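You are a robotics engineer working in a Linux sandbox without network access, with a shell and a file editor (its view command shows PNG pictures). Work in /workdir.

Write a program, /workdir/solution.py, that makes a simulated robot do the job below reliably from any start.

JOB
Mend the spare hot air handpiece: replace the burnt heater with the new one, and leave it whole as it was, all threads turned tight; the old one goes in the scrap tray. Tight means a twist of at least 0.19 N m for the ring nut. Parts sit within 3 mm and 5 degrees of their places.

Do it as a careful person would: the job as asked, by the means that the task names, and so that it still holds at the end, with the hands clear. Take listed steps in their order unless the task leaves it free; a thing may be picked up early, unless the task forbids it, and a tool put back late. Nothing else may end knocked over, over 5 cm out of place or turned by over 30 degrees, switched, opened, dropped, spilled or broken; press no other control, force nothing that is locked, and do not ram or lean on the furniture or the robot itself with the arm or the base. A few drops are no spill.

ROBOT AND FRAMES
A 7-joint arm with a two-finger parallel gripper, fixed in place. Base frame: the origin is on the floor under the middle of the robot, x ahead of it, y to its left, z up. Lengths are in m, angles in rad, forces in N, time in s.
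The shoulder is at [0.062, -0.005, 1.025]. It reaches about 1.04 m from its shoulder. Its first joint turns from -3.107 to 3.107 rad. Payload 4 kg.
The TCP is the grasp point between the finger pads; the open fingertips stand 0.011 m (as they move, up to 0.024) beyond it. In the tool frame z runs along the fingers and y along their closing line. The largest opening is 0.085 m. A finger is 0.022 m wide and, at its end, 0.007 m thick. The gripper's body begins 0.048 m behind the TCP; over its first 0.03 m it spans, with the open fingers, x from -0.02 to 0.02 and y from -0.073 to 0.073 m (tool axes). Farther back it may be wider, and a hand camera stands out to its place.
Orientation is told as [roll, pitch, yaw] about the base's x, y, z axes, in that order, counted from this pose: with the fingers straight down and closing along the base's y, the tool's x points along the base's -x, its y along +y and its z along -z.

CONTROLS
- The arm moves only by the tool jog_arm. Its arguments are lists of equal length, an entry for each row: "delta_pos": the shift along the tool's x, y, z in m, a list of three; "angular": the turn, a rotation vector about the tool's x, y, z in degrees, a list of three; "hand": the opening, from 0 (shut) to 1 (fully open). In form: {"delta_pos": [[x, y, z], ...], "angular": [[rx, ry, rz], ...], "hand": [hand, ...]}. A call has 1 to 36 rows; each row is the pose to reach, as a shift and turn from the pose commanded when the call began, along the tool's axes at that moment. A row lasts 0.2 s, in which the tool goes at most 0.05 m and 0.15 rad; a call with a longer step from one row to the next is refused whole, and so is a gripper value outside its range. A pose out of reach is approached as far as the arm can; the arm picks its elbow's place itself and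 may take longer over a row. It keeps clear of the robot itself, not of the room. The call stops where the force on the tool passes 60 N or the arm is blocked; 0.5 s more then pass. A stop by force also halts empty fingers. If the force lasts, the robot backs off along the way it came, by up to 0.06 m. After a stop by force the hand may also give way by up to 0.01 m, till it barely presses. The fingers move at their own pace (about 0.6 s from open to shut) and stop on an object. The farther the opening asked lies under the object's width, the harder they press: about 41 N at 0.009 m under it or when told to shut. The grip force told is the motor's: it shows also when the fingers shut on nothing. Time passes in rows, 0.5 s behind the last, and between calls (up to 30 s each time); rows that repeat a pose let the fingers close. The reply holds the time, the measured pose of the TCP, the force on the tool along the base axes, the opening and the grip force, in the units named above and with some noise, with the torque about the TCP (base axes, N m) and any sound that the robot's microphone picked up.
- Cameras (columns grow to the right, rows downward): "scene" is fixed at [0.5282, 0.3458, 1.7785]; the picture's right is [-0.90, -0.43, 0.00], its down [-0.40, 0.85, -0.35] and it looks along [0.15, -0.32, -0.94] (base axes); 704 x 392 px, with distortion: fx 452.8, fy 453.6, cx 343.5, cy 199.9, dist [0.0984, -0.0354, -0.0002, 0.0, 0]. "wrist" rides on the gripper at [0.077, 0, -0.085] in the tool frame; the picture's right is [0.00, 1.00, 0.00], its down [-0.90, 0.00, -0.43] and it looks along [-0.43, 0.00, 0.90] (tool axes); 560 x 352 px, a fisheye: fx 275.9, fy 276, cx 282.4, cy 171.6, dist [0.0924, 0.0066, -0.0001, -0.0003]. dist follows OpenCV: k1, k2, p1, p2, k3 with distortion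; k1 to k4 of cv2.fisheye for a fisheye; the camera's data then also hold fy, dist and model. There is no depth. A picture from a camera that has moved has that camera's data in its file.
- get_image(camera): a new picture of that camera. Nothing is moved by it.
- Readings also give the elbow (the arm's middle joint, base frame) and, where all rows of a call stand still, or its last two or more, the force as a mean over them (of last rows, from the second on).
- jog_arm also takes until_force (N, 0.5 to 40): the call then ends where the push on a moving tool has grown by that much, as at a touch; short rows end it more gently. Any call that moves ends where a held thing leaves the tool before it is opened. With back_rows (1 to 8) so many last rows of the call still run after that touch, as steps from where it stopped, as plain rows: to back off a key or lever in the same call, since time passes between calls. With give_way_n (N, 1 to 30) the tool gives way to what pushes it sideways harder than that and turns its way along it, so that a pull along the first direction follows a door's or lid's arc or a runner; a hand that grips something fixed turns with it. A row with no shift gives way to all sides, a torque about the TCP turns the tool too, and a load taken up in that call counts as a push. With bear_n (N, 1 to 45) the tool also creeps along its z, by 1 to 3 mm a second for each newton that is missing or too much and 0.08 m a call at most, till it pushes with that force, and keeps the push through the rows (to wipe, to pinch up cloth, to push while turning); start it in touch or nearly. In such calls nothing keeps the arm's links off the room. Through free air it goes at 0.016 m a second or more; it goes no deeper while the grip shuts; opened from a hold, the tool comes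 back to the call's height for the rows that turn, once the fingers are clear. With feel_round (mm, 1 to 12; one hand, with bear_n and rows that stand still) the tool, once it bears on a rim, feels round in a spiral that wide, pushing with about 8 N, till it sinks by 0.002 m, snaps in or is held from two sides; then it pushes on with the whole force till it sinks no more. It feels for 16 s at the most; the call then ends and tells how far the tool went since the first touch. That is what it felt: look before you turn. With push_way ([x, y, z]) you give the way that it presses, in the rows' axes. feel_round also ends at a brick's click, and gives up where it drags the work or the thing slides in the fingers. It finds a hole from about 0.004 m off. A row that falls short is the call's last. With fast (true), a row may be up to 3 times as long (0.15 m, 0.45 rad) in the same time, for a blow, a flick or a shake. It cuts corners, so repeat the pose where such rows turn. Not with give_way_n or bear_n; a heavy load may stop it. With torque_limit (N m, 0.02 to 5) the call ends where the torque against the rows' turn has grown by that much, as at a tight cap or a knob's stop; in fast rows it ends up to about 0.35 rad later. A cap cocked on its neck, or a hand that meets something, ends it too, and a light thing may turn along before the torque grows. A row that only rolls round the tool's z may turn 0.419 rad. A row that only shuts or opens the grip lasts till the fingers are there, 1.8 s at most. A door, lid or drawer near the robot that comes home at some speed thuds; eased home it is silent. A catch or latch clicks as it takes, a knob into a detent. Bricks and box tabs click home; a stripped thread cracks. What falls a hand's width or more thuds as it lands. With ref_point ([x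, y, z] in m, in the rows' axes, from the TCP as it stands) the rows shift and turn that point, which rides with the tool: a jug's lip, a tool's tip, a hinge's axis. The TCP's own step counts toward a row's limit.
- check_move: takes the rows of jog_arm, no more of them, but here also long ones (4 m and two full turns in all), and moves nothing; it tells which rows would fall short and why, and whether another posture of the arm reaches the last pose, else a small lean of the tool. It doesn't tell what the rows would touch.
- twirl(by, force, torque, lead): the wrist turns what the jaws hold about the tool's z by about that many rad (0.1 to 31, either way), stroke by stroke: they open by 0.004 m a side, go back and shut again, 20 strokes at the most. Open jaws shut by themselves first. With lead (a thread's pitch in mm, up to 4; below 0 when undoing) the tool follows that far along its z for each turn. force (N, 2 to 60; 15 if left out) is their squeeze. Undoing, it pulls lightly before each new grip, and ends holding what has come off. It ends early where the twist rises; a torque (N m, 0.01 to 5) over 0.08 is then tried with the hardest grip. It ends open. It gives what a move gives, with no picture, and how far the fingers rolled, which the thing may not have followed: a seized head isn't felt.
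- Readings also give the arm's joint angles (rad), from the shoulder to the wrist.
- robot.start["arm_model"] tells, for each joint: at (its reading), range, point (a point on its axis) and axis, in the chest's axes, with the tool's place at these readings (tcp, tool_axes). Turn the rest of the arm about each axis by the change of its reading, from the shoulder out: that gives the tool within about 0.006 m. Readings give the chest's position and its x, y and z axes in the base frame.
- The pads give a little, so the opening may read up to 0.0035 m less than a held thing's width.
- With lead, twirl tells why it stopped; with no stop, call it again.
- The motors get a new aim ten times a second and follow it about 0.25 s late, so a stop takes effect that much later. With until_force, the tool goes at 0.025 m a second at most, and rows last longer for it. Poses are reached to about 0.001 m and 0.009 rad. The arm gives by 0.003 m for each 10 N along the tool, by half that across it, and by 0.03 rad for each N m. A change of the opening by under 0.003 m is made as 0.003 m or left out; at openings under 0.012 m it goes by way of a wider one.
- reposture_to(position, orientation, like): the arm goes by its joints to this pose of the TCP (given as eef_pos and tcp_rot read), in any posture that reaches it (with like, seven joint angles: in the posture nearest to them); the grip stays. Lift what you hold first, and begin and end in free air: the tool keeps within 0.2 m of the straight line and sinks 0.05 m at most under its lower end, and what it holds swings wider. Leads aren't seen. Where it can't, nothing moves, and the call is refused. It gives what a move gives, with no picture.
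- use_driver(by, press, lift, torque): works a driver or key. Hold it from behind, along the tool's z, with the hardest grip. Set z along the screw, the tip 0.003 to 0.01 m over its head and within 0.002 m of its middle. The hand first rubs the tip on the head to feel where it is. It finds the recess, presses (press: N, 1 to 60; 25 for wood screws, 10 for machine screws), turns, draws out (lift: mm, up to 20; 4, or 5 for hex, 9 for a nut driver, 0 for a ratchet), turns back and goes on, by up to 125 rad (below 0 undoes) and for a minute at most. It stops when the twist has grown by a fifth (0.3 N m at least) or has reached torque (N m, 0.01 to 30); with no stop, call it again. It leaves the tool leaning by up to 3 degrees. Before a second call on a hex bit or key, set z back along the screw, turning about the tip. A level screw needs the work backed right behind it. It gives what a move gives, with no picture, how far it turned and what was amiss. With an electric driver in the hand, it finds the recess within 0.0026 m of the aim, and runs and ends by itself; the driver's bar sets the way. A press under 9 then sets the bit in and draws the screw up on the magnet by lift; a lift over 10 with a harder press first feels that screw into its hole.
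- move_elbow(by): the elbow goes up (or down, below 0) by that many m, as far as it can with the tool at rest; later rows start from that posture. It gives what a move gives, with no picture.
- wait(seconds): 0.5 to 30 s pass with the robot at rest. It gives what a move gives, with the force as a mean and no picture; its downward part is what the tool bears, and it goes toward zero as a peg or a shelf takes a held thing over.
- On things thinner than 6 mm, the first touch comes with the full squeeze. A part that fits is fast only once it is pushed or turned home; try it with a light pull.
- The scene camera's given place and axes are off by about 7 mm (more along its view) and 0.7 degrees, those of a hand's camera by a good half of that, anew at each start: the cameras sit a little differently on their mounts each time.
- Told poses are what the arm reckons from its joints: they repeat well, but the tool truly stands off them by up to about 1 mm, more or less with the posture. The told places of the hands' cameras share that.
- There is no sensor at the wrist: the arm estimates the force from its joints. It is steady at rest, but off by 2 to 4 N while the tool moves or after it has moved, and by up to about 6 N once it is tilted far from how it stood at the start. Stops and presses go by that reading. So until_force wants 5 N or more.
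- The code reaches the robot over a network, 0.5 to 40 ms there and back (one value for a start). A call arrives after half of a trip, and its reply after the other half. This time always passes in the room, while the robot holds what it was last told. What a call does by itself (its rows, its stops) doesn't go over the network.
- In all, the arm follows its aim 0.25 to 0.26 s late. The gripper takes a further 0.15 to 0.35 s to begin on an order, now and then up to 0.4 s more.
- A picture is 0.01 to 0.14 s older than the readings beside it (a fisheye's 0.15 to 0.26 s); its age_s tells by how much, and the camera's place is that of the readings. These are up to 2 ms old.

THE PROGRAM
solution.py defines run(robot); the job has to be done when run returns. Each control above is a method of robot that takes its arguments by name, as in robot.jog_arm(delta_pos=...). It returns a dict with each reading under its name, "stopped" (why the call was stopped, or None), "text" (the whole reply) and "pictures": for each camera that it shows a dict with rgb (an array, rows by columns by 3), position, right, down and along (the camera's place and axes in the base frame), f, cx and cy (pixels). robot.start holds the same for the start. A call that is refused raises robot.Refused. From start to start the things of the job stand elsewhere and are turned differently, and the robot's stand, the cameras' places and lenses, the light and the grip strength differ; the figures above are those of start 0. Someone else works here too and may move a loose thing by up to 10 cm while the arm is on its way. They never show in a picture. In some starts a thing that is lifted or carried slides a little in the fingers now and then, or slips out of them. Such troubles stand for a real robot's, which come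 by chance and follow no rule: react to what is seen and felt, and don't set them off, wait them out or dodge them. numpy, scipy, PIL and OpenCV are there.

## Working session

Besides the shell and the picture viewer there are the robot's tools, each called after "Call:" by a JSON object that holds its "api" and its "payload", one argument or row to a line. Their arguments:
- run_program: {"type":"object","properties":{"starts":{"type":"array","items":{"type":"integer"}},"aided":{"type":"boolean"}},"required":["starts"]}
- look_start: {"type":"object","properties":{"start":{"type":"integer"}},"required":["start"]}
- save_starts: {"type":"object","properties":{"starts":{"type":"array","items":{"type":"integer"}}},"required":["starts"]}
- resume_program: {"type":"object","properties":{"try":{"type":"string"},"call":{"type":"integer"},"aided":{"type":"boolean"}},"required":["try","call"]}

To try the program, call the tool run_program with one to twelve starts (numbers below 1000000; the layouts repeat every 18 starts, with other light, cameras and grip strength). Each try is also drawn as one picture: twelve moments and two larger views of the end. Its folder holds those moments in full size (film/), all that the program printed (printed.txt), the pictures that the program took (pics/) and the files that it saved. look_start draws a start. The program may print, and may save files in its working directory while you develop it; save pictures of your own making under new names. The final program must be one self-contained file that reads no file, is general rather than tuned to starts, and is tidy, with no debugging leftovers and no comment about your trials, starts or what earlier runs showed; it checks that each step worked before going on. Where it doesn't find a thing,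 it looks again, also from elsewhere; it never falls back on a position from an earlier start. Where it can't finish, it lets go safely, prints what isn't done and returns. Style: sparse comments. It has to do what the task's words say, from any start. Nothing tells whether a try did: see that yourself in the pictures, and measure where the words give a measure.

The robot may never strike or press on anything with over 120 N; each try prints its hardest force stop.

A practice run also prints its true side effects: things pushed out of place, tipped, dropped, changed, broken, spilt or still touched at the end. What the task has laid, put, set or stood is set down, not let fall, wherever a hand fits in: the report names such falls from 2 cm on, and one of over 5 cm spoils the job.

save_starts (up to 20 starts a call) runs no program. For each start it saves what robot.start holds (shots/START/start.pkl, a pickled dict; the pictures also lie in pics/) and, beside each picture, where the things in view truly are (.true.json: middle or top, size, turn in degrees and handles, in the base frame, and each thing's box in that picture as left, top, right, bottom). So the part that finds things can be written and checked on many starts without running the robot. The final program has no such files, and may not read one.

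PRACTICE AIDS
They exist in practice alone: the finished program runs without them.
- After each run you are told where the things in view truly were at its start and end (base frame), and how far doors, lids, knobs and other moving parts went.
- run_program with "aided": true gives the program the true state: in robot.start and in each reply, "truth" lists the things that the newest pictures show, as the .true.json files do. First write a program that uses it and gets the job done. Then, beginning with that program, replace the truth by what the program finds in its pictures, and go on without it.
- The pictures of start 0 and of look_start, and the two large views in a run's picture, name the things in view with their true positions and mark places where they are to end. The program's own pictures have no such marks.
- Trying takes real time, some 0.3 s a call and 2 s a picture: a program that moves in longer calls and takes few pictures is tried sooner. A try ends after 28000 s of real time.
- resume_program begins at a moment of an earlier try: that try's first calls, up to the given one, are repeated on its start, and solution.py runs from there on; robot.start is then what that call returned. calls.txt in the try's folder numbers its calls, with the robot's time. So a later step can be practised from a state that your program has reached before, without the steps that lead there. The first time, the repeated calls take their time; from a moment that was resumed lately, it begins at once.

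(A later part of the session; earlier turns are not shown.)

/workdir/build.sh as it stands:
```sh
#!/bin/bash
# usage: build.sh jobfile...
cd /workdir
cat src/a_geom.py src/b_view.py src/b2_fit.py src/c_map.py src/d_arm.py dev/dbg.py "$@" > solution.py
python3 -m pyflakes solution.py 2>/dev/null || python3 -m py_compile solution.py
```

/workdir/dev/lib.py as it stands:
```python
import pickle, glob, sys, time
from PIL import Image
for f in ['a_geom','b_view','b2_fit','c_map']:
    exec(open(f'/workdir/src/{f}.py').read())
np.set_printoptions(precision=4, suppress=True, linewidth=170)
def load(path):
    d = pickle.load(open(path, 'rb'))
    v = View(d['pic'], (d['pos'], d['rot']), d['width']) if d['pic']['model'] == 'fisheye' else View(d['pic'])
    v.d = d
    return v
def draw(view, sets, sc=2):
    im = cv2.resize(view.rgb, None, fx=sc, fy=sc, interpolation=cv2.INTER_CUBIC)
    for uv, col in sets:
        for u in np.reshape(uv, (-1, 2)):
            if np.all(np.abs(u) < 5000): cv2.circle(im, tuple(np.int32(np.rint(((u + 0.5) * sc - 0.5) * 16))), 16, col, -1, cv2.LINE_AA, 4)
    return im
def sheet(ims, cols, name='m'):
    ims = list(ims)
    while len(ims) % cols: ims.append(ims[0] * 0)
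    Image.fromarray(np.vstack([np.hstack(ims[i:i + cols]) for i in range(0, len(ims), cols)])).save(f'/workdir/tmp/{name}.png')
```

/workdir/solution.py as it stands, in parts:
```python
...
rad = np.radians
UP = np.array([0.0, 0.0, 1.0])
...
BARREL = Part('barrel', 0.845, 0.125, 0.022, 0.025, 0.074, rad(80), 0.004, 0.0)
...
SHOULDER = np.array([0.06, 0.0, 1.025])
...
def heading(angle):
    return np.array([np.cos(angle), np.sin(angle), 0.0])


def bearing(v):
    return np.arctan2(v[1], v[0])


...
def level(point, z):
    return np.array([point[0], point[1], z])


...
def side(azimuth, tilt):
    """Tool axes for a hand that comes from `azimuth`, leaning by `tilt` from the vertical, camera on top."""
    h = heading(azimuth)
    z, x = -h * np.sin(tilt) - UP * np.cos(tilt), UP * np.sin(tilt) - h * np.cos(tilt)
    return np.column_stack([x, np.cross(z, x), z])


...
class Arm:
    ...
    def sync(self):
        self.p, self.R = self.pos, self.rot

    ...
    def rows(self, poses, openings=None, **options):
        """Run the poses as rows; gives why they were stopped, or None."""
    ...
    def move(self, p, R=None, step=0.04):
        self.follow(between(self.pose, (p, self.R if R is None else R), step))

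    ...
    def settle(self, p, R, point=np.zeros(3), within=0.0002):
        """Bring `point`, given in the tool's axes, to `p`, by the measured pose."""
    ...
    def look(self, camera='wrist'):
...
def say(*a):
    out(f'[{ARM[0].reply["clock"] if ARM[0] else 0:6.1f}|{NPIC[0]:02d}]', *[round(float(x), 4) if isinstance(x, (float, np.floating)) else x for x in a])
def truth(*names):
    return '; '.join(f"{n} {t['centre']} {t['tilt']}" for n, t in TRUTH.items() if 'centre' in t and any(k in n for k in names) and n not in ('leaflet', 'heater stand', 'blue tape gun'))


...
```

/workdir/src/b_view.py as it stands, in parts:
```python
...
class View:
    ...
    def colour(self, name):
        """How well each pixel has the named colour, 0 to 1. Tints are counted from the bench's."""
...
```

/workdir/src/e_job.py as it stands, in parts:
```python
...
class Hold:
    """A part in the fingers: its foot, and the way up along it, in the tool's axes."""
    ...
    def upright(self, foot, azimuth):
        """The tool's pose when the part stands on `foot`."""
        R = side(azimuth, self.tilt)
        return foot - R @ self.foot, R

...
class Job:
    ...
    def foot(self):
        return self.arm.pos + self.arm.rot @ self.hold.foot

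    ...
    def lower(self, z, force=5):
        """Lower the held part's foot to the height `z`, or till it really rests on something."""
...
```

```bash
cd /workdir && ls runs/020_start2 && cut -c1-330 runs/020_start2/log.txt
```

```text
01_view_from.pkl
02_view_from.pkl
03_view_from.pkl
04_view_from.pkl
05_view_from.pkl
06_take.pkl
07_take.pkl
08_draw_off.pkl
09_park.pkl
10_park.pkl
11_take.pkl
12_take.pkl
13_draw_off.pkl
14_park.pkl
15_park.pkl
16_take.pkl
17_take.pkl
18_draw_off.pkl
19_scrap_old_heater.pkl
20_lay.pkl
21_lay.pkl
22_pick_heater.pkl
23_pick_heater.pkl
24_pick_heater.pkl
25_pick_heater.pkl
26_plug_heater.pkl
27_plug_heater.pkl
28_take.pkl
29_take.pkl
30_put_back.pkl
31_put_back.pkl
32_take.pkl
33_take.pkl
34_put_back.pkl
calls.txt
film
film.png
log.txt
pics
printed.txt
solution.py
[  10.1|00] swing [0.58   0.0007 1.13  ] [-0.3996  0.1358  0.    ] [ 0.054  0.182  0.016  1.478  0.077  1.049 -0.183] [ 0.0433  0.1851  0.      1.4753  0.0813  1.0517 -0.1925]
[  28.1|02] swing [0.5773 0.053  1.13  ] [ 0.0126 -0.0447  0.    ] [ 0.644  0.51  -0.026  1.492 -2.032 -1.55   1.107] [ 0.6621  0.5069  0.      1.4975 -2.0379 -1.5369  1.1063]
[  36.9|05] handpiece [ 0.6292 -0.0573  0.74  ] [-0.0001  0.     -0.0022 -0.0133  0.0038  0.0066] 0.8833 new heater [0.667, 0.019, 0.749] 93; ring nut [0.63, -0.057, 0.849] 0; scrap tray [0.659, 0.164, 0.755] 0
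[  36.9|05] heater (array([0.6666, 0.0218, 0.7492]), array([ 0.642 , -0.7651, -0.0488])) tray (array([0.6612, 0.1587, 0.74  ]), np.float64(1.117010721276371))
[  36.9|05] arc 85.0 160.0
[  49.1|05] centre [ 0.6295 -0.0573  0.74  ] [ 0.3615 -0.0512] [-0.018  -0.0008]
[  64.6|05] centre [ 0.6295 -0.0573  0.74  ] [0.0003 0.0725] [-0.031   0.0646 -0.0351  0.0847  0.0675 -0.1528]
[  94.5|05] centre [ 0.6296 -0.0572  0.74  ] [0.0293 0.1144] [ 0.1309 -0.1271  0.1038  0.0964 -0.0268  0.1028 -0.2069 -0.0782]
[ 142.7|05] undone 2.7083 risen 0.0 26.9
[ 151.5|05] undone 2.9167 risen 0.0 26.5
[ 161.0|05] undone 3.125 risen 0.0054 26.7
[ 161.0|05] centre [ 0.6295 -0.0572  0.74  ] [-0.0855 -0.0156] [ 0.0259  0.0954 -0.0924 -0.1031 -0.0964  0.0199 -0.078  -0.1178  0.1964 -0.1585  0.0493  0.2656]
[ 167.5|06] take barrel [ 0.6295 -0.0572  0.845 ] steel barrel [0.63, -0.057, 0.896] 0
[ 172.5|07] home barrel [ -0.4016  -0.2238 105.    ] 0.024 27.1
[ 177.9|08] lifted steel barrel [0.629, -0.058, 1.005] 0 [ 0.6284 -0.0578  0.9541] 0.024
[ 177.9|08] park [ 0.5295 -0.1372  0.74  ] 125.0
[ 181.7|09] over steel barrel [0.529, -0.137, 0.815] 0 [ 0.5286 -0.1372  0.7645] 0.024
[ 186.1|09] stands [ 0.5288 -0.1376  0.7412] [-3.9, 1.0, -3.0]
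[ 190.4|10] parked steel barrel [0.53, -0.138, 0.791] 0
[ 193.1|11] take sleeve [ 0.6295 -0.0572  0.858 ] mica sleeve [0.63, -0.058, 0.89] 0
[ 201.3|12] home sleeve [  0.368    0.2053 118.    ] 0.0203 18.1
[ 205.8|13] lifted mica sleeve [0.63, -0.058, 0.959] 0 [ 0.6299 -0.0574  0.928 ] 0.0203
[ 205.8|13] park [ 0.4895 -0.0572  0.74  ] 125.0
[ 209.4|14] over mica sleeve [0.49, -0.057, 0.796] 0 [ 0.4891 -0.0571  0.7644] 0.0203
[ 213.8|14] stands [ 0.4892 -0.0568  0.7414] [0.4, 0.8, -1.0]
[ 217.8|15] parked mica sleeve [0.49, -0.057, 0.771] 0
[ 220.7|16] take heater [ 0.6295 -0.0572  0.846 ] new heater [0.667, 0.019, 0.749] 93; burnt heater [0.63, -0.057, 0.88] 0
[ 228.3|17] home heater [ -0.0414  -0.023  106.    ] 0.0157 26.6
   !! 229.7 heard: pop [0.6213, -0.0436, 0.8982] 0.0157
[ 231.8|18] lifted new heater [0.667, 0.019, 0.749] 93; burnt heater [0.63, -0.057, 0.908] 0 [ 0.6292 -0.0568  0.8745] 0.0157
[ 235.0|19] swing refused [ 0.6    0.539  0.065  1.845 -1.681 -1.508  0.764] [ 0.1882  0.4374  0.      1.0366 -0.1037  1.5769 -2.2916] it found no way there; nothing moved
[ 235.0|19] swing refused [ 0.6    0.539  0.065  1.845 -1.681 -1.508  0.764] [ 0.3611  0.48    0.0273  1.3762 -0.7662  0.2813 -1.0083] it found no way there; nothing moved
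[ 238.4|19] swing [0.7823 0.1582 1.1518] [-0.2978  0.2889 -0.0359] [ 0.471  0.506  0.037  1.611 -1.225 -0.609 -0.115] [ 0.4806  0.5095  0.0462  1.6106 -1.2236 -0.6134 -0.1221]
[ 238.4|19] swing refused [ 0.471  0.506  0.037  1.611 -1.225 -0.609 -0.115] [ 0.3611  0.48    0.0273  1.3762 -0.7662  0.2813 -1.0083] it found no way there; nothing moved
[ 240.7|19] swing refused [ 0.637 -0.052 -0.113  2.349 -1.306 -0.915 -0.246] [ 0.1796  0.2872  0.      1.1624 -0.1046  1.6021 -2.2857] it found no way there; nothing moved
[ 240.7|19] swing refused [ 0.637 -0.052 -0.113  2.349 -1.306 -0.915 -0.246] [ 0.4083  0.1176 -0.0565  1.7557 -0.7053  0.3435 -1.2658] it found no way there; nothing moved
[ 243.2|19] swing [0.5695 0.2639 1.1853] [0.5523 0.2262 0.0612] [ 0.557  0.035 -0.044  2.049 -0.993 -0.278 -0.764] [ 0.5226  0.0328 -0.0848  2.0524 -1.0056 -0.2857 -0.7559]
[ 245.7|19] swing [0.5702 0.33   1.1872] [-0.0373 -0.2897  0.0056] [ 0.415  0.117 -0.045  1.759 -0.724  0.34  -1.244] [ 0.4083  0.1176 -0.0565  1.7557 -0.7053  0.3435 -1.2658]
[ 250.3|19] swing [0.5057 0.1137 1.16  ] [-0.4174 -0.2367 -0.3   ] [ 0.192  0.288  0.024  1.162 -0.113  1.606 -2.278] [ 0.1796  0.2872  0.      1.1624 -0.1046  1.6021 -2.2857]
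[ 254.2|20] lay new heater [0.667, 0.019, 0.749] 93; burnt heater [0.663, 0.159, 0.813] 93; scrap tray [0.659, 0.164, 0.755] 0 [0.6788 0.1878 0.8146] 0.0157
[ 259.2|20] laid [-0.      0.      0.0038]
[ 262.4|21] laid new heater [0.667, 0.019, 0.749] 93; burnt heater [0.675, 0.151, 0.754] 93; scrap tray [0.66, 0.164, 0.755] 0
[ 267.3|22] heater [0.6631 0.023  0.749 ] [ 0.6961 -0.7163 -0.0487] [0.9167 0.8333 0.4286 0.4286] True (85, -5, 0.053) new heater [0.667, 0.019, 0.749] 93
[ 272.8|23] at heater False [ 0.3781  0.0364 -0.0694] [-0.4, 1.1, 0.4]
[ 278.8|25] picked new heater [0.676, 0.017, 0.809] 93 [0.6724 0.0204 0.808 ] 0.0157 [-0.0532 -0.      0.0244] 85.1161
[ 281.5|25] swing refused [-0.087  0.689 -0.229  0.623  0.101  1.993 -0.864] [ 0.5627  0.5466  0.      1.8361 -1.6672 -1.5447  0.7579] it found no way there; nothing moved
[ 286.5|25] swing [0.8011 0.3084 1.146 ] [-0.3188  0.3469 -0.1089] [ 0.178  0.634 -0.147  1.129 -0.63   0.506 -0.188] [ 0.1859  0.6292 -0.1328  1.1325 -0.6417  0.5072 -0.1828]
[ 286.5|25] swing refused [ 0.178  0.634 -0.147  1.129 -0.63   0.506 -0.188] [ 0.5627  0.5466  0.      1.8361 -1.6672 -1.5447  0.7579] it found no way there; nothing moved
[ 286.5|25] swing refused [ 0.178  0.634 -0.147  1.129 -0.63   0.506 -0.188] [ 0.3703  0.5903 -0.0735  1.4826 -1.1486 -0.5194  0.2849] it found no way there; nothing moved
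[ 289.2|25] swing refused [-0.471 -0.173 -0.412  2.114 -1.243  0.716  0.492] [ 0.6543  0.411   0.      1.9546 -1.7331 -1.61    0.7666] it found no way there; nothing moved
[ 289.2|25] swing refused [-0.471 -0.173 -0.412  2.114 -1.243  0.716  0.492] [ 0.0916  0.119  -0.206   2.0343 -1.4881 -0.447   0.6293] it found no way there; nothing moved
[ 291.1|25] swing [0.5639 0.1275 1.1581] [-0.1041  0.2509 -0.3433] [-0.36  -0.061 -0.417  2.077 -1.339  0.316  0.552] [-0.2741 -0.0708 -0.3399  2.0861 -1.3288  0.3089  0.5401]
[ 294.0|25] swing [0.627  0.0311 1.1237] [ 0.0739 -0.0144 -0.1701] [ 0.051  0.127 -0.248  2.026 -1.491 -0.452  0.639] [ 0.0916  0.119  -0.206   2.0343 -1.4881 -0.447   0.6293]
[ 298.0|25] swing [ 0.5188 -0.0327  1.16  ] [ 0.0637 -0.4004  0.2   ] [ 0.641  0.408 -0.016  1.96  -1.726 -1.611  0.766] [ 0.6543  0.411   0.      1.9546 -1.7331 -1.61    0.7666]
[ 301.3|26] over new heater [0.63, -0.057, 0.916] 0 [ 0.6294 -0.0574  0.877 ] 0.0157
[ 303.0|26] hop 0 0 False [-0.1272 -0.1873 -6.0554] [0.2, 1.2, 0.3]
   !! 306.9 heard: snap [0.6202, -0.0404, 0.8949] 0.0157
[ 306.9|26] pressed [ 0.9575 -1.0818 -5.9089] [0.2, 1.8, 0.5]
[ 308.0|26] pressed [ 0.6105 -0.6841 -5.9139] [-0.6, 1.8, 3.1]
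[ 312.0|27] plugged new heater [0.63, -0.057, 0.88] 0; burnt heater [0.675, 0.151, 0.754] 93
[ 314.9|28] take sleeve [ 0.4892 -0.0568  0.7414] mica sleeve [0.49, -0.057, 0.771] 0
[ 325.6|30] over mica sleeve [0.631, -0.057, 0.972] 0 [ 0.6298 -0.0571  0.9413] 0.0203
[ 330.3|30] hop 0 0 False [-0.3248  0.8688 -7.4305] [0.4, 1.0, -0.5]
[ 335.3|30] down True [-0.2766  0.9829  1.1801] [0.0, 0.5, 0.7]
[ 340.2|31] back mica sleeve [0.63, -0.057, 0.89] 0; air guide [0.63, -0.057, 0.923] 0; steel barrel [0.53, -0.138, 0.791] 0; heat guard [0.53, -0.138, 0.783] 0; new heater [0.63, -0.057, 0.88] 0; ring nut [0.53, -0.137, 0.752] 0; air nozzle [0.53, -0.138, 0.848] 0; burnt heater [0.675, 0.151, 0.754] 93; scrap tray [0.66, 0.164,
[ 343.0|32] take barrel [ 0.5288 -0.1376  0.7412] steel barrel [0.53, -0.138, 0.791] 0
[ 353.5|34] over steel barrel [0.63, -0.057, 1.008] 0 [ 0.6292 -0.0567  0.958 ] 0.024
[ 358.6|34] hop 0 0 True [ 0.1658  0.2518 -7.799 ] [-1.3, 0.4, 1.8]
[ 365.3|34] hop -1 0 True [ 0.7427 -0.2771 -7.8031] [-1.2, 1.3, 1.4]
[ 372.3|34] hop 1 0 True [-0.6269  1.3848 -7.603 ] [-0.9, 0.0, 1.6]
[ 379.1|34] hop -2 0 True [ 0.7028 -0.9869 -7.7223] [0.0, 0.6, 1.2]
[ 383.7|34] hop 2 0 True [-0.7679  1.8619 -7.8771] [-0.4, 1.4, 0.8]
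[ 392.1|34] hop 0 -1 True [  0.7896   0.1656 -10.0863] [-0.8, 2.2, 1.4]
[ 398.8|34] hop 0 1 True [-0.4482 -0.0848 -7.6819] [-0.3, 1.2, 1.4]
[ 405.5|34] hop -1 -1 True [ 1.3261 -0.5863 -7.7261] [-1.2, 1.8, 1.2]
[ 412.4|34] hop -1 1 True [-0.309  -0.9615 -7.7902] [-2.7, 2.0, 2.1]
[ 419.1|34] hop 1 -1 True [ 0.1392  1.4531 -7.7979] [-1.7, 2.2, 2.4]
[ 425.6|34] hop 1 1 False [ -0.868    0.1885 -14.999 ] [-0.8, 0.9, 0.6]
[ 431.0|34] down True [-1.1348 -0.0492 14.301 ] [-2.8, 1.7, 2.5]
```

```bash
cd /workdir && for s in 1 9; do echo == $s; grep -v swing runs/020_start$s/log.txt | cut -c1-260; done; echo == 4; grep -v swing runs/020_start4/log.txt | cut -c1-260 | tail -12; cat runs/020_start4/printed.txt | tail
```

```text
== 1
[  31.6|05] handpiece [ 0.5965 -0.092   0.74  ] [ 0.0054 -0.0029 -0.0093 -0.0086  0.0064  0.0001] 0.8833 new heater [0.673, -0.174, 0.749] 93; ring nut [0.595, -0.093, 0.849] 0; scrap tray [0.629, 0.098, 0.755] 0
[  31.6|05] heater (array([ 0.6752, -0.1759,  0.7492]), array([-0.1734,  0.9836, -0.0488])) tray (array([0.6325, 0.096 , 0.74  ]), np.float64(0.9075712110370514))
[  31.6|05] arc 80.0 155.0
[  44.0|05] centre [ 0.5953 -0.0923  0.74  ] [-1.2777 -0.3268] [0.0447 0.0385]
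[  59.2|05] centre [ 0.5953 -0.0923  0.74  ] [-0.0184  0.023 ] [ 0.0196  0.047   0.0008  0.0788 -0.0184 -0.1266]
[  89.5|05] centre [ 0.5953 -0.0926  0.74  ] [ 0.0185 -0.2896] [ 0.0263  0.12   -0.0982  0.0164  0.0823 -0.2126 -0.0198  0.0901]
[ 136.5|05] undone 2.7083 risen 0.0 33.0
[ 145.5|05] undone 2.9167 risen 0.0 32.2
[ 155.0|05] undone 3.125 risen 0.0046 32.7
[ 155.0|05] centre [ 0.5953 -0.0926  0.74  ] [ 0.023  -0.0085] [-0.036   0.0299  0.1296 -0.023  -0.1851 -0.0326 -0.0322 -0.0588  0.103  -0.1177  0.0197  0.2013]
[ 161.7|06] take barrel [ 0.5953 -0.0926  0.845 ] steel barrel [0.594, -0.093, 0.896] 0
[ 169.5|07] home barrel [  0.2351   0.1115 105.    ] 0.0244 33.0
[ 175.2|08] lifted steel barrel [0.594, -0.093, 1.005] 0 [ 0.5944 -0.0929  0.9545] 0.0244
[ 175.2|08] park [ 0.4753 -0.1526  0.74  ] 125.0
[ 179.0|09] over steel barrel [0.475, -0.153, 0.815] 0 [ 0.4748 -0.1528  0.7642] 0.0244
[ 183.4|09] stands [ 0.4749 -0.1527  0.7412] [2.2, -2.6, -3.3]
[ 187.7|10] parked steel barrel [0.474, -0.153, 0.791] 0
[ 190.6|11] take sleeve [ 0.5953 -0.0926  0.858 ] mica sleeve [0.595, -0.093, 0.89] 0
[ 195.8|12] home sleeve [  0.2419   0.1161 118.    ] 0.0204 18.5
[ 200.5|13] lifted mica sleeve [0.594, -0.092, 0.959] 0 [ 0.5951 -0.0917  0.9278] 0.0204
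[ 200.5|13] park [ 0.4553 -0.0726  0.74  ] 125.0
[ 204.1|14] over mica sleeve [0.455, -0.072, 0.797] 0 [ 0.4551 -0.0723  0.7654] 0.0204
[ 208.6|14] stands [ 0.4548 -0.0728  0.7404] [1.8, -2.6, -0.7]
[ 212.7|15] parked mica sleeve [0.454, -0.073, 0.771] 0
[ 215.7|16] take heater [ 0.5953 -0.0926  0.846 ] new heater [0.673, -0.174, 0.749] 93; burnt heater [0.595, -0.093, 0.88] 0
[ 223.3|17] home heater [ -0.1037  -0.0486 106.    ] 0.0156 32.8
   !! 224.9 heard: pop [0.5892, -0.0794, 0.8986] 0.0156
[ 227.0|18] lifted new heater [0.673, -0.174, 0.749] 93; burnt heater [0.595, -0.093, 0.909] 0 [ 0.5953 -0.093   0.8752] 0.0156
[ 249.4|20] lay new heater [0.673, -0.174, 0.749] 93; burnt heater [0.632, 0.096, 0.813] 93; scrap tray [0.629, 0.098, 0.755] 0 [0.6519 0.1232 0.8144] 0.0156
[ 254.4|20] laid [ 0.0001 -0.0001  0.0043]
[ 257.8|21] laid new heater [0.673, -0.174, 0.749] 93; burnt heater [0.634, 0.095, 0.754] 93; scrap tray [0.629, 0.098, 0.755] 0
[ 278.3|22] heater [ 0.6727 -0.1739  0.749 ] [-0.114   0.9923 -0.0489] [1. 1. 1. 0.] True (85, 0, 0.041) new heater [0.673, -0.174, 0.749] 93
[ 284.0|23] at heater False [0.4118 0.1675 0.5974] [0.3, -1.0, 1.3]
[ 290.2|25] picked new heater [0.672, -0.166, 0.808] 93 [ 0.6718 -0.166   0.8078] 0.0156 [-0.041  -0.      0.0219] 84.8951
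[ 309.2|26] over new heater [0.594, -0.092, 0.911] 0 [ 0.5949 -0.0929  0.8768] 0.0152
[ 310.9|26] hop 0 0 False [-0.1332 -0.2234 -5.8302] [2.1, -2.5, -2.7]
   !! 314.1 heard: snap [0.5877, -0.0765, 0.8882] 0.0152
[ 314.1|26] pressed [ 0.3637 -0.5502 -0.4298] [1.3, -2.6, -1.6]
[ 315.1|26] pressed [ 0.2482 -0.4696 -0.403 ] [3.5, -4.4, -3.2]
[ 319.4|27] plugged new heater [0.595, -0.093, 0.88] 0; burnt heater [0.634, 0.095, 0.754] 93
[ 322.4|28] take sleeve [ 0.4548 -0.0728  0.7404] mica sleeve [0.454, -0.073, 0.771] 0
[ 333.2|30] over mica sleeve [0.595, -0.093, 0.972] 0 [ 0.5954 -0.0925  0.9416] 0.0204
[ 335.8|30] hop 0 0 False [ 0.1299 -0.2389 -7.9046] [2.8, -2.6, -0.6]
[ 340.9|30] down True [0.0626 0.177  0.7953] [1.3, -4.0, -0.6]
[ 345.6|31] back mica sleeve [0.595, -0.092, 0.89] 0; air guide [0.594, -0.092, 0.923] 0; steel barrel [0.474, -0.153, 0.791] 0; heat guard [0.475, -0.153, 0.783] 0; new heater [0.595, -0.093, 0.88] 0; ring nut [0.475, -0.152, 0.752] 0; air nozzle [0.474, -0.1
[ 348.4|32] take barrel [ 0.4749 -0.1527  0.7412] steel barrel [0.474, -0.153, 0.791] 0
[ 358.1|34] over steel barrel [0.595, -0.093, 1.008] 0 [ 0.5948 -0.0931  0.9582] 0.0244
[ 363.0|34] hop 0 0 False [  0.0797  -0.1219 -15.0004] [1.8, -1.1, -3.5]
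[ 368.8|34] down True [-0.5969 -0.4112  1.2996] [3.1, -2.4, 0.0]
[ 373.4|35] back mica sleeve [0.595, -0.092, 0.89] 0; air guide [0.595, -0.092, 0.923] 0; steel barrel [0.594, -0.093, 0.896] 0; heat guard [0.595, -0.093, 0.885] 0; new heater [0.595, -0.093, 0.88] 0; ring nut [0.595, -0.093, 0.855] 0; air nozzle [0.594, -0.0
[ 382.3|35] done 0.2083 None -0.29 -0.2386 32.7 0.8564
[ 390.6|35] done 0.4167 None 0.11 -0.0883 18.7 0.8542
[ 397.6|35] done 0.625 None -0.11 0.0317 18.9 0.8531
[ 404.5|35] done 0.8333 None -0.09 -0.056 18.5 0.8533
[ 411.7|35] done 1.0417 None -0.34 -0.2278 17.7 0.8541
[ 418.9|35] done 1.25 None -0.11 0.0281 18.4 0.8537
[ 427.0|35] done 1.4583 None -0.03 -0.004 17.5 0.8531
[ 435.2|35] done 1.6667 None -0.32 0.1944 18.3 0.8537
[ 442.6|35] done 1.875 None -0.24 -0.0721 19.0 0.8529
[ 450.3|35] done 2.0833 None -0.23 0.0728 19.2 0.8517
[ 457.5|35] done 2.2917 None -0.29 0.0383 18.4 0.8518
[ 465.0|35] done 2.5 None -0.04 -0.2422 18.0 0.8509
[ 472.2|35] done 2.7083 None -0.18 -0.056 19.1 0.8512
[ 475.8|35] holds [[-0.15, -0.36, -0.04, -0.22], [-0.05, 0.19, 0.26, -0.13]]
[ 483.7|35] done 2.9167 None -0.13 0.0692 17.9 0.8506
[ 487.3|35] holds [[-0.08, -0.19, -0.1, -0.17], [0.25, 0.48, 0.37, 0.2]]
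[ 494.4|35] done 3.0449 stopped -0.11 0.0 17.5 0.8507
[ 498.0|35] holds [[0.4, 0.54, 0.26, 0.37], [1.13, 1.45, 1.15, 1.19]]
[ 503.0|36] end mica sleeve [0.595, -0.092, 0.89] 0; air guide [0.595, -0.092, 0.923] 0; steel barrel [0.594, -0.093, 0.896] 0; heat guard [0.595, -0.093, 0.879] 0; new heater [0.595, -0.093, 0.88] 0; ring nut [0.595, -0.093, 0.849] 0; air nozzle [0.594, -0.09
== 9
[  33.1|05] handpiece [ 0.6663 -0.0208  0.74  ] [ 0.001   0.0002 -0.004  -0.0083  0.0027 -0.0043] 0.8929 new heater [0.761, -0.024, 0.749] 93; ring nut [0.665, -0.022, 0.849] 0; scrap tray [0.687, 0.179, 0.755] 0
[  33.1|05] heater (array([ 0.7629, -0.025 ,  0.7492]), array([ 0.3416, -0.9386, -0.0488])) tray (array([0.6863, 0.1752, 0.74  ]), np.float64(0.3490658503988659))
[  33.1|05] arc 90.0 170.0
[  45.8|05] centre [ 0.6655 -0.0214  0.74  ] [-0.8399 -0.642 ] [0.035  0.0341]
[  61.7|05] centre [ 0.6654 -0.0216  0.74  ] [-0.1095 -0.1797] [-0.068  -0.1643 -0.0275  0.1921  0.0992 -0.0184]
[  94.0|05] centre [ 0.6653 -0.0217  0.74  ] [-0.025  -0.0969] [ 0.0618 -0.0891 -0.0169  0.1069 -0.0187  0.0001 -0.0259 -0.0131]
[ 135.0|05] undone 2.6667 risen 0.0001 30.9
[ 146.6|05] undone 2.8889 risen 0.0001 30.7
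[ 156.9|05] undone 3.1111 risen 0.0038 30.6
[ 156.9|05] centre [ 0.6654 -0.0216  0.74  ] [0.0476 0.0847] [ 0.0143 -0.0875 -0.2882  0.1639  0.1966 -0.1996  0.015   0.1352 -0.1765  0.0003  0.2379 -0.0169]
[ 163.7|06] take barrel [ 0.6654 -0.0216  0.845 ] steel barrel [0.666, -0.022, 0.896] 0
[ 171.6|07] home barrel [  0.4747   0.3091 105.    ] 0.0245 31.4
[ 177.4|08] lifted steel barrel [0.666, -0.021, 1.007] 0 [ 0.6664 -0.0203  0.956 ] 0.0245
[ 177.4|08] park [ 0.5654 -0.1016  0.74  ] 125.0
[ 181.5|09] over steel barrel [0.566, -0.101, 0.817] 0 [ 0.5657 -0.1008  0.766 ] 0.0245
[ 186.1|09] stands [ 0.5651 -0.1013  0.7413] [0.6, 0.6, -2.7]
[ 190.3|10] parked steel barrel [0.565, -0.101, 0.791] 0
[ 193.9|11] take sleeve [ 0.6654 -0.0216  0.858 ] mica sleeve [0.665, -0.022, 0.89] 0
[ 202.3|12] home sleeve [ -0.2631  -0.1707 118.    ] 0.0204 17.7
[ 206.9|13] lifted mica sleeve [0.664, -0.021, 0.959] 0 [ 0.6641 -0.0201  0.9279] 0.0204
[ 206.9|13] park [ 0.5254 -0.0216  0.74  ] 125.0
[ 210.8|14] over mica sleeve [0.525, -0.021, 0.797] 0 [ 0.5251 -0.0207  0.7653] 0.0204
[ 215.6|14] stands [ 0.5253 -0.0204  0.741 ] [-0.7, -0.1, -1.3]
[ 220.5|15] parked mica sleeve [0.525, -0.021, 0.771] 0
[ 223.7|16] take heater [ 0.6654 -0.0216  0.846 ] new heater [0.761, -0.024, 0.749] 93; burnt heater [0.665, -0.021, 0.88] 0
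[ 229.3|17] home heater [  0.1183   0.012  106.    ] 0.0151 31.1
   !! 230.8 heard: pop [0.6573, -0.01, 0.898] 0.0151
[ 232.9|18] lifted new heater [0.761, -0.024, 0.749] 93; burnt heater [0.665, -0.022, 0.909] 0 [ 0.6655 -0.0228  0.8749] 0.0151
[ 253.8|20] lay new heater [0.761, -0.024, 0.749] 93; burnt heater [0.686, 0.175, 0.811] 92; scrap tray [0.687, 0.179, 0.755] 0 [0.7154 0.1925 0.8145] 0.0151
[ 258.8|20] laid [ 0.0002 -0.0006  0.0046]
[ 262.3|21] laid new heater [0.761, -0.024, 0.749] 93; burnt heater [0.686, 0.174, 0.753] 93; scrap tray [0.688, 0.179, 0.755] 0
[ 267.5|22] heater [ 0.7607 -0.0195  0.749 ] [ 0.2809 -0.9585 -0.0485] [1.     0.6667 0.1429 1.    ] True (90, 0, 0.041) new heater [0.761, -0.024, 0.749] 93
[ 274.0|23] at heater False [-0.1789  0.655  -0.5357] [0.7, 2.2, 0.6]
[ 283.0|25] picked new heater [0.763, -0.027, 0.81] 93 [ 0.7616 -0.0227  0.8093] 0.0151 [-0.0407  0.      0.0167] 89.9169
[ 301.6|26] over new heater [0.665, -0.021, 0.915] 0 [ 0.6653 -0.0215  0.8772] 0.0151
[ 304.9|26] hop 0 0 False [-0.3538 -0.2106 -4.9796] [-1.0, 0.8, -0.4]
   !! 309.1 heard: snap [0.6567, -0.0083, 0.882] 0.0151
[ 309.1|26] pressed [ 0.6035 -1.0848 -4.4898] [-0.6, 0.3, -0.5]
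[ 310.1|26] pressed [ 0.4758 -0.9821 -4.5326] [-0.2, -1.3, 1.2]
[ 314.4|27] plugged new heater [0.665, -0.022, 0.88] 0; burnt heater [0.686, 0.174, 0.753] 93
[ 317.5|28] take sleeve [ 0.5253 -0.0204  0.741 ] mica sleeve [0.525, -0.021, 0.771] 0
[ 327.7|30] over mica sleeve [0.665, -0.022, 0.972] 0 [ 0.6649 -0.0219  0.9417] 0.0204
[ 332.7|30] hop 0 0 False [ 0.1615  0.0827 -8.0175] [0.2, 0.1, -0.1]
[ 340.8|30] down True [-0.1077  0.303   1.1824] [1.3, 1.0, 1.4]
[ 346.4|31] back mica sleeve [0.665, -0.022, 0.89] 0; air guide [0.665, -0.021, 0.923] 0; steel barrel [0.565, -0.101, 0.791] 0; heat guard [0.566, -0.101, 0.783] 0; new heater [0.665, -0.022, 0.88] 0; ring nut [0.565, -0.102, 0.752] 0; air nozzle [0.565, -0.1
[ 350.1|32] take barrel [ 0.5651 -0.1013  0.7413] steel barrel [0.565, -0.101, 0.791] 0
[ 361.0|34] over steel barrel [0.665, -0.02, 1.007] 0 [ 0.6653 -0.0203  0.9577] 0.0245
[ 363.9|34] hop 0 0 False [ -0.0942   0.0366 -14.7998] [1.5, 0.9, -2.4]
[ 372.2|34] down True [0.2586 0.1714 1.4001] [0.9, 0.2, -0.6]
[ 377.3|35] back mica sleeve [0.665, -0.022, 0.89] 0; air guide [0.665, -0.022, 0.923] 0; steel barrel [0.666, -0.021, 0.896] 0; heat guard [0.666, -0.021, 0.885] 0; new heater [0.665, -0.022, 0.88] 0; ring nut [0.665, -0.022, 0.855] 0; air nozzle [0.666, -0.0
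[ 386.8|35] done 0.2222 None 0.23 0.0632 30.4 0.857
[ 394.8|35] done 0.4444 None -0.01 0.0054 18.2 0.8541
[ 402.4|35] done 0.6667 None 0.14 -0.0656 18.1 0.8542
[ 410.8|35] done 0.8889 None -0.07 -0.0027 17.2 0.8537
[ 419.0|35] done 1.1111 None 0.0 -0.0192 17.1 0.8547
[ 426.5|35] done 1.3333 None 0.29 -0.071 18.0 0.8538
[ 433.8|35] done 1.5556 None -0.13 0.341 17.7 0.8536
[ 441.0|35] done 1.7778 None -0.03 0.3711 17.2 0.8532
[ 448.5|35] done 2.0 None 0.02 0.0599 17.7 0.8526
[ 456.1|35] done 2.2222 None -0.02 0.0435 16.9 0.8529
[ 465.2|35] done 2.4444 None 0.38 -0.1227 17.7 0.8521
[ 473.7|35] done 2.6667 None 0.25 0.1419 18.2 0.8529
[ 477.5|35] holds [[0.07, -0.05, 0.04, 0.11], [0.27, 0.45, 0.34, 0.36]]
[ 485.5|35] done 2.8889 None -0.32 0.1419 18.5 0.8516
[ 489.3|35] holds [[-0.17, -0.16, -0.16, -0.01], [0.23, 0.3, 0.39, 0.52]]
[ 497.9|35] done 3.1111 None 0.38 0.6847 18.0 0.852
[ 501.7|35] holds [[0.3, 0.39, 0.62, 0.61], [0.7, 0.68, 0.36, 0.97]]
[ 508.6|35] done 3.1605 stopped -0.19 0.0 17.6 0.8514
[ 512.3|35] holds [[0.22, 0.65, 0.48, 0.41], [0.96, 0.98, 1.01, 0.62]]
[ 517.4|36] end mica sleeve [0.665, -0.022, 0.89] 0; air guide [0.665, -0.022, 0.923] 0; steel barrel [0.666, -0.021, 0.896] 0; heat guard [0.665, -0.022, 0.879] 0; new heater [0.665, -0.022, 0.88] 0; ring nut [0.665, -0.022, 0.849] 0; air nozzle [0.666, -0.02
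== 4
[ 207.9|13] lifted mica sleeve [0.605, -0.086, 0.959] 0 [ 0.6048 -0.0862  0.928 ] 0.0208
[ 207.9|13] park [ 0.4451 -0.2064  0.74  ] 125.0
[ 211.8|14] over mica sleeve [0.445, -0.207, 0.797] 0 [ 0.445  -0.2065  0.7651] 0.0208
[ 216.2|14] stands [ 0.4448 -0.2062  0.7409] [0.5, -3.8, 2.1]
[ 220.4|15] parked mica sleeve [0.445, -0.206, 0.771] 0
[ 223.5|16] take heater [ 0.6051 -0.0864  0.846 ] new heater [0.521, -0.024, 0.749] 93; burnt heater [0.605, -0.086, 0.88] 0
[ 228.7|17] home heater [  0.1441   0.0705 106.    ] 0.0156 30.6
   !! 230.0 heard: pop [0.5985, -0.0728, 0.8973] 0.0156
[ 232.1|18] lifted new heater [0.521, -0.024, 0.749] 93; burnt heater [0.606, -0.086, 0.908] 0 [ 0.6056 -0.0859  0.8743] 0.0156
[ 254.5|20] lay new heater [0.521, -0.024, 0.749] 93; burnt heater [0.718, 0.062, 0.814] 93; scrap tray [0.718, 0.066, 0.755] 0 [0.7482 0.0475 0.8151] 0.0156
[ 259.5|20] laid [-0.0003  0.0004  0.0037]
[ 262.9|21] laid new heater [0.521, -0.024, 0.749] 93; burnt heater [0.714, 0.055, 0.753] 93; scrap tray [0.718, 0.066, 0.755] 0
  File "solution.py", line 1167, in run
    Job(robot).do()
    ~~~~~~~~~~~~~^^
  File "solution.py", line 1154, in do
    self.pick_heater()
    ~~~~~~~~~~~~~~~~^^
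  File "solution.py", line 1108, in pick_heater
    middle, axis = self.spot_heater([view], middle, 0.13)
    ^^^^^^^^^^^^
TypeError: cannot unpack non-iterable NoneType object
```

View /workdir/runs/020_start2/film.png

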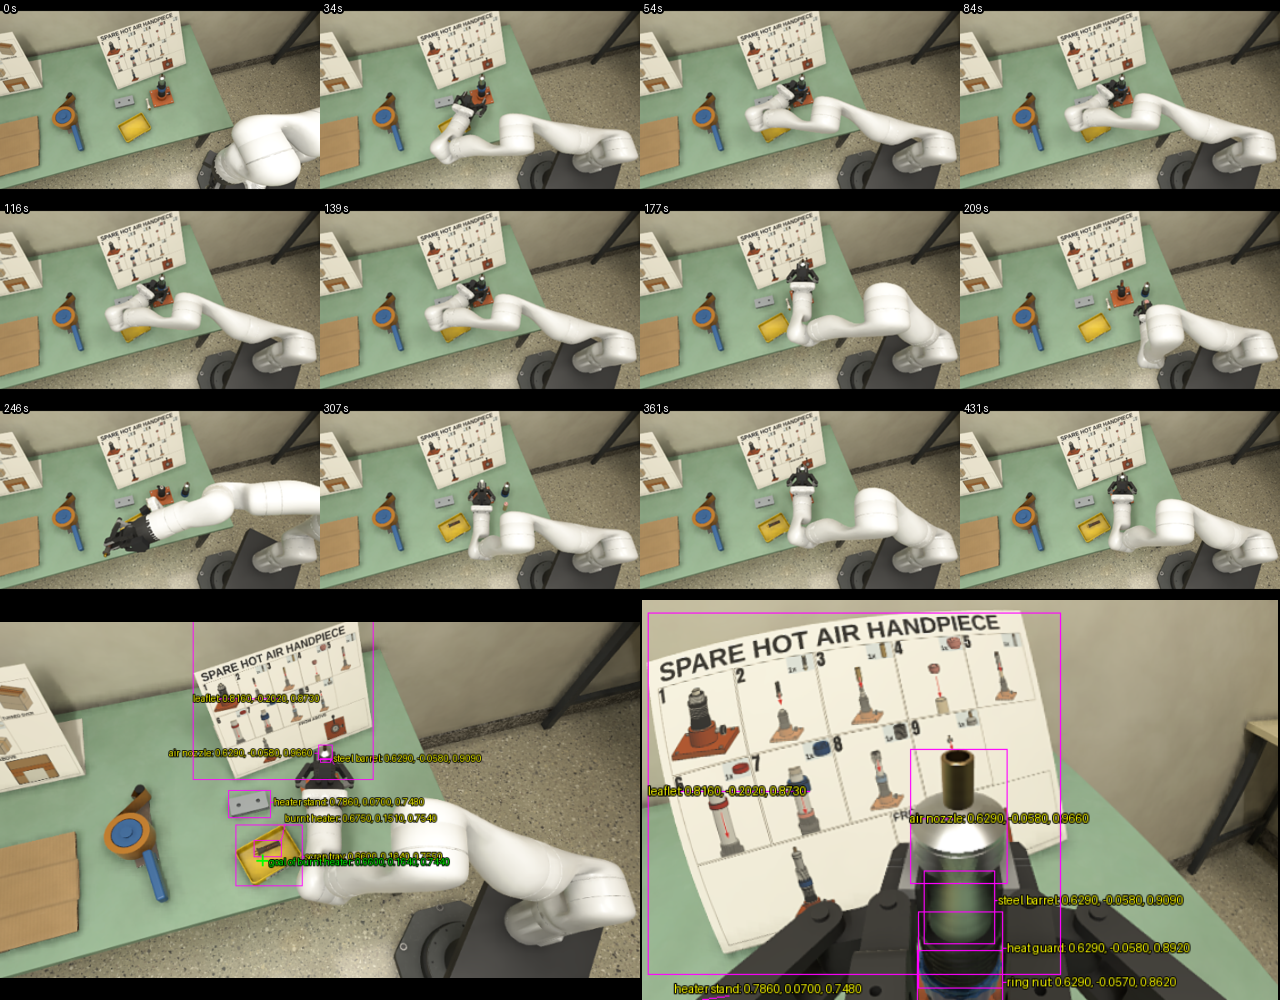

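```bash
cd /workdir && cat dev/mont.py dev/t_heat.py && ls runs/020_start4 && cat > dev/t1.py <<'EOF'
exec(open('/workdir/dev/lib.py').read())
ims=[]
for s in (4,2,9,1):
    v=load(glob.glob(f'/workdir/runs/020_start{s}/22_*.pkl')[0])
    ims.append(v.rgb); ims.append(np.uint8(np.dstack([v.colour('white'),v.colour('gold'),v.colour('bench')*0.3])*255))
sheet(ims,2)
EOF
python3 dev/t1.py
```

```text
import sys,pickle,numpy as np,cv2
from PIL import Image
# usage: mont.py out run scale cols names...
out,run,sc,cols=sys.argv[1],sys.argv[2],float(sys.argv[3]),int(sys.argv[4])
ims=[]
for n in sys.argv[5:]:
    im=np.array(Image.open(f'{run}/{n}').convert('RGB')) if n.endswith('.png') else pickle.load(open(f'{run}/{n}.pkl','rb'))['pic']['rgb']
    im=cv2.resize(im,(int(560*sc),int(352*sc)),interpolation=cv2.INTER_CUBIC); cv2.putText(im,n[-22:],(4,14),0,0.5,(255,0,0),1); ims.append(im)
while len(ims)%cols: ims.append(ims[0]*0)
Image.fromarray(np.vstack([np.hstack(ims[i:i+cols]) for i in range(0,len(ims),cols)])).save(f'tmp/{out}.png')
exec(open('/workdir/dev/lib.py').read())
ims=[]
for run in sorted(glob.glob('/workdir/runs/01[67]_start*')):
    n=int(run.split('start')[1])
    vs = [load(p) for p in sorted(glob.glob(run + '/*_v?.pkl'))]
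    vs=[vs[i] for i in (0,1,2,4,5)]
    T = np.array(vs[2].d['truth']['ring nut']['centre'])
    TH = [v.d['truth']['new heater']['centre'] for v in vs if 'new heater' in v.d['truth']][0]
    H, ang = find_plate(vs[:2], Grid(T + [0.02,0.02,0], 0.12, 0.002))
    h, a, m, sh = fit_handpiece(vs, H, ang)
    for v in vs: v.remount(m); v.cover(cylinder(h, UP, 0.02, 0.1, 0.23))
    b = Bench(h)
    for v in vs: b.add(v)
    b.update()
    g = Grid(h, 0.4, 0.002)
    allowed = ((b.fine < BENCH+0.04) & (b.from_edge > 0))[b.grid.index(g.xy)]
    sp = [spot_heater(v, g, allowed) for v in vs[:2]]
    k = int(np.argmax([s[0] for s in sp])); sc, mid, an = sp[k]
    ax, cl = heater_way(vs[k:k+1], mid, an)
    tip, d, sh = fit_heater(vs[k:k+1], mid+ax*-0.004, ax, True)
    print(run[-11:], [(round(s[0],2), ((s[1]-TH)*1e3).round(0)[:2]) for s in sp], 'pin', round(cl,2), 'fit', ((tip+d*0.034-TH)*1e3).round(1), 'dir rel', round(np.degrees(wrap(bearing(d)-bearing(mid-SHOULDER)))), 'r', round(np.hypot(*mid[:2]),3), sh.round(2))
    v=vs[k]; uv=v.project(mid); im=draw(v,[(v.project(tip),(255,0,0)),(v.project(tip+d*0.068),(0,0,255))],4)
    x,y=np.clip(np.int32(uv*4)-150,0,[560*4-300,352*4-300]); ims.append(im[y:y+300,x:x+300])
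sheet(ims,6)
01_view_from.pkl
02_view_from.pkl
03_view_from.pkl
04_view_from.pkl
05_view_from.pkl
06_take.pkl
07_take.pkl
08_draw_off.pkl
09_park.pkl
10_park.pkl
11_take.pkl
12_take.pkl
13_draw_off.pkl
14_park.pkl
15_park.pkl
16_take.pkl
17_take.pkl
18_draw_off.pkl
19_scrap_old_heater.pkl
20_lay.pkl
21_lay.pkl
22_pick_heater.pkl
calls.txt
film
film.png
log.txt
pics
printed.txt
solution.py
```

View /workdir/tmp/m.png

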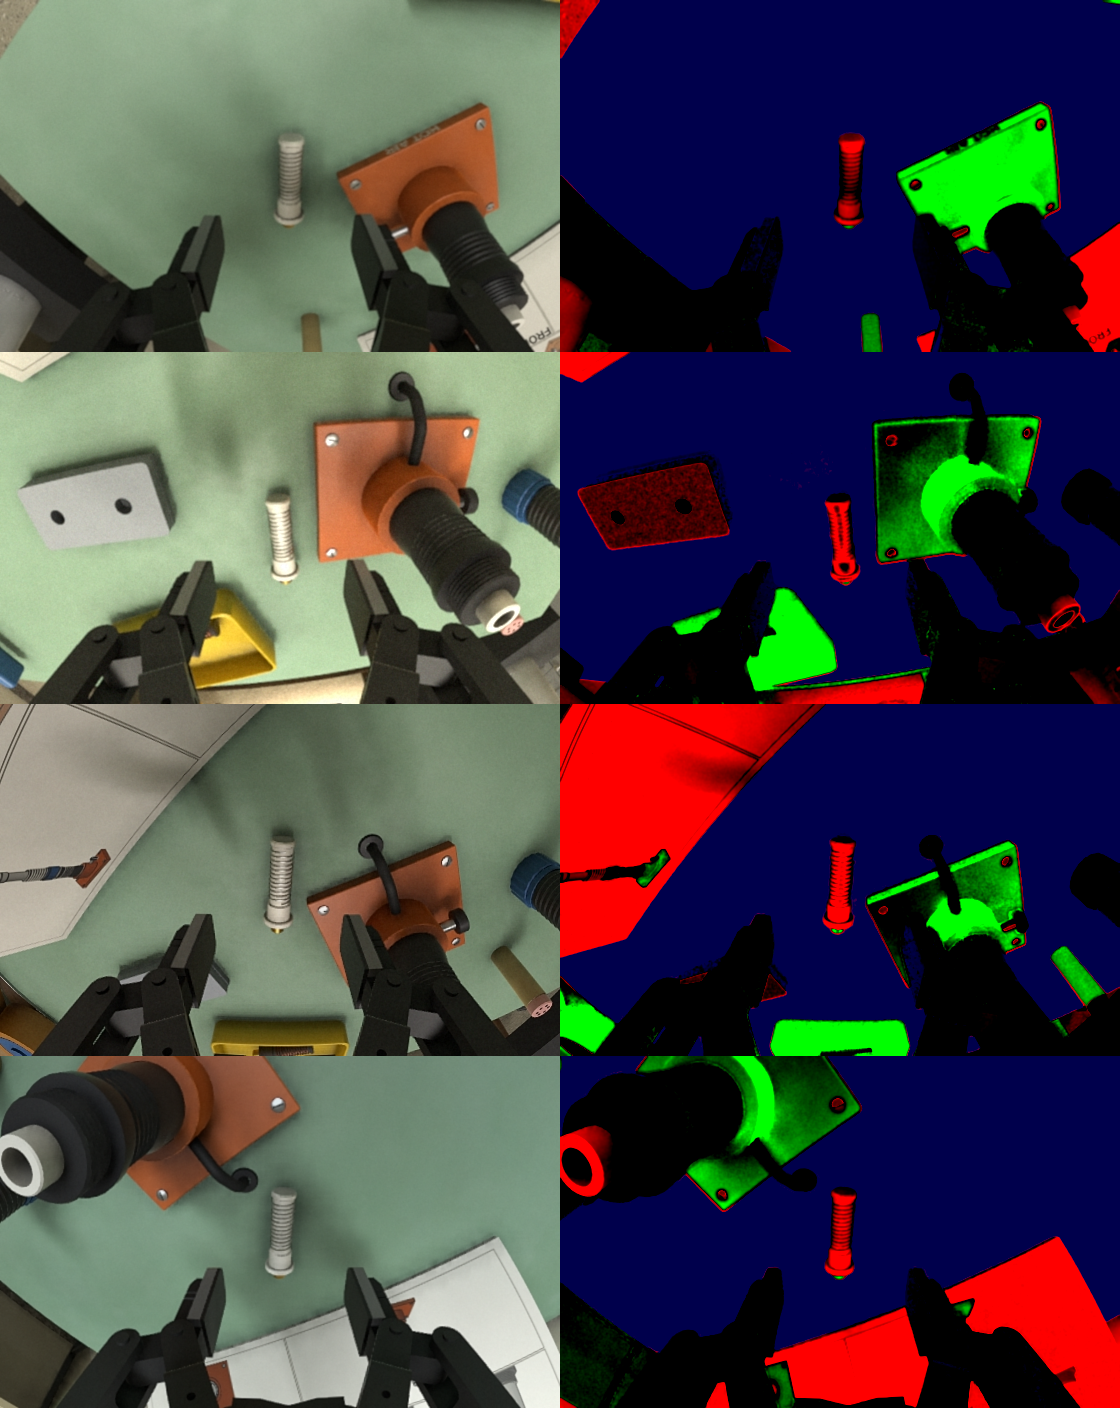

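```bash
cd /workdir && grep -n "get_image" runs/020_start2/calls.txt | cut -c1-100 | tail -16; sed -n 1,5p runs/020_start2/calls.txt | cut -c1-200
```

```text
131:131 232.8 s get_image
140:140 254.2 s get_image
149:149 262.4 s get_image
153:153 267.3 s get_image
156:156 269.3 s get_image
163:163 276.2 s get_image
166:166 278.8 s get_image
175:175 301.3 s get_image
184:184 312.0 s get_image
187:187 314.9 s get_image
193:193 321.0 s get_image
197:197 325.6 s get_image
212:212 340.2 s get_image
215:215 343.0 s get_image
221:221 348.7 s get_image
225:225 353.5 s get_image
1 2.3 s jog_arm
2 10.1 s reposture_to
3 11.4 s jog_arm
4 12.4 s wait
5 12.4 s get_image
```

```bash
cd /workdir && python3 -c "
import pickle
d=pickle.load(open('runs/020_start2/34_put_back.pkl','rb')); print(d['hold'], d['pos'])
" && cat > dev/x1.py <<'EOF'


def run(robot):
    job = Job(robot); arm = job.arm
    arm.opening = 0.0
    job.middle = np.array([0.6295, -0.0572, 0.74]); job.ahead = bearing(job.middle - SHOULDER); job.work = job.ahead + rad(125)
    job.hold = hold = Hold(BARREL, HF, HA)
    R = side(job.work, hold.tilt)
    o, left = heading(job.work), heading(job.work + np.pi / 2)
    def where():
        e = job.foot() - job.middle
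        return np.array([e @ o * 1000, e @ left * 1000, job.foot()[2] * 1000]).round(2)
    def feel(mm, n):
        try:
            st = arm.rows([arm.pose] * 3, bear_n=n, feel_round=mm, push_way=(arm.R.T @ -UP).tolist())
        except robot.Refused as e:
            st = 'refused ' + str(e)
        arm.sync()
        say('   feel', mm, n, st, where(), arm.reply['force'], arm.width)
    for a, b in ((0, 0), (-2, 0), (2, 0.5), (0, -1.5), (-1.5, 1.5), (3, 0)):
        arm.settle(level(job.middle + 0.001 * (a * o + b * left), 0.934), R, hold.foot)
        say('TRY', a, b, where())
        for k in range(4):
            blocked = job.lower(0.840)
            say('  lower', blocked, where(), arm.reply['force'])
            if job.foot()[2] < 0.848: break
            feel(3, 8)
        arm.look(); say(truth('sleeve', 'guide', 'barrel', 'new heater'))
        arm.settle(level(job.middle, job.foot()[2] + 0.002), R, hold.foot, 0.0005)
        arm.move(*hold.upright(level(job.middle, 0.94), job.work), step=0.008)
    arm.look(); say(truth('sleeve', 'guide', 'barrel', 'new heater'))
EOF
python3 - <<'EOF'
import pickle
d=pickle.load(open('/workdir/runs/020_start2/34_put_back.pkl','rb'))
s=open('/workdir/dev/x1.py').read().replace('HF','np.array(%r)'%d['hold'][1].tolist()).replace('HA','np.array(%r)'%d['hold'][2].tolist())
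open('/workdir/dev/x1.py','w').write(s)
EOF
cp solution.py dev/sol_020.py; ./build.sh src/e_job.py dev/x1.py
```

```text
('barrel', array([-0.07244878,  0.        ,  0.01698734]), array([ 0.98476222,  0.        , -0.17390622])) [ 0.6273 -0.053   1.0323]
```

Call:
{"api": "resume_program", "payload": {
  "try": "020_start2",
  "call": 225,
  "aided": true
}}

```text
start 2: the program ran to its end; ended at 607 s after 128 calls; force stops 0; side effects: hw barrel is still touched; hw mica does not stay where it was left; picture: runs/021_start2/film.png
truly, at the start (base frame, m): steel barrel middle [0.63, -0.057, 0.896], turned -135.0 degrees; heat guard middle [0.63, -0.057, 0.879], turned -135.0 degrees; new heater middle [0.667, 0.019, 0.749], turned 49.0 degrees; ring nut middle [0.63, -0.057, 0.849], turned -135.0 degrees; air nozzle middle [0.63, -0.057, 0.953], turned -135.0 degrees; scrap top [0.659, 0.164, 0.744], turned -118.0 degrees
truly, at the end (base frame, m): mica sleeve middle [0.631, -0.057, 0.913], turned -136.0 degrees; steel barrel middle [0.63, -0.058, 0.99], turned -136.0 degrees; heat guard middle [0.63, -0.059, 0.973], turned -88.0 degrees; ring nut middle [0.63, -0.06, 0.943], turned -92.0 degrees; air nozzle middle [0.63, -0.057, 1.047], turned -136.0 degrees; burnt heater middle [0.673, 0.152, 0.754], turned 152.0 degrees; scrap top [0.661, 0.164, 0.744], turned -118.0 degrees; leaflet middle [0.816, -0.202, 0.873], turned -126.0 degrees; heater stand middle [0.786, 0.07, 0.748], turned -135.0 degrees; scrap tray middle [0.661, 0.164, 0.755], turned -118.0 degrees
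```

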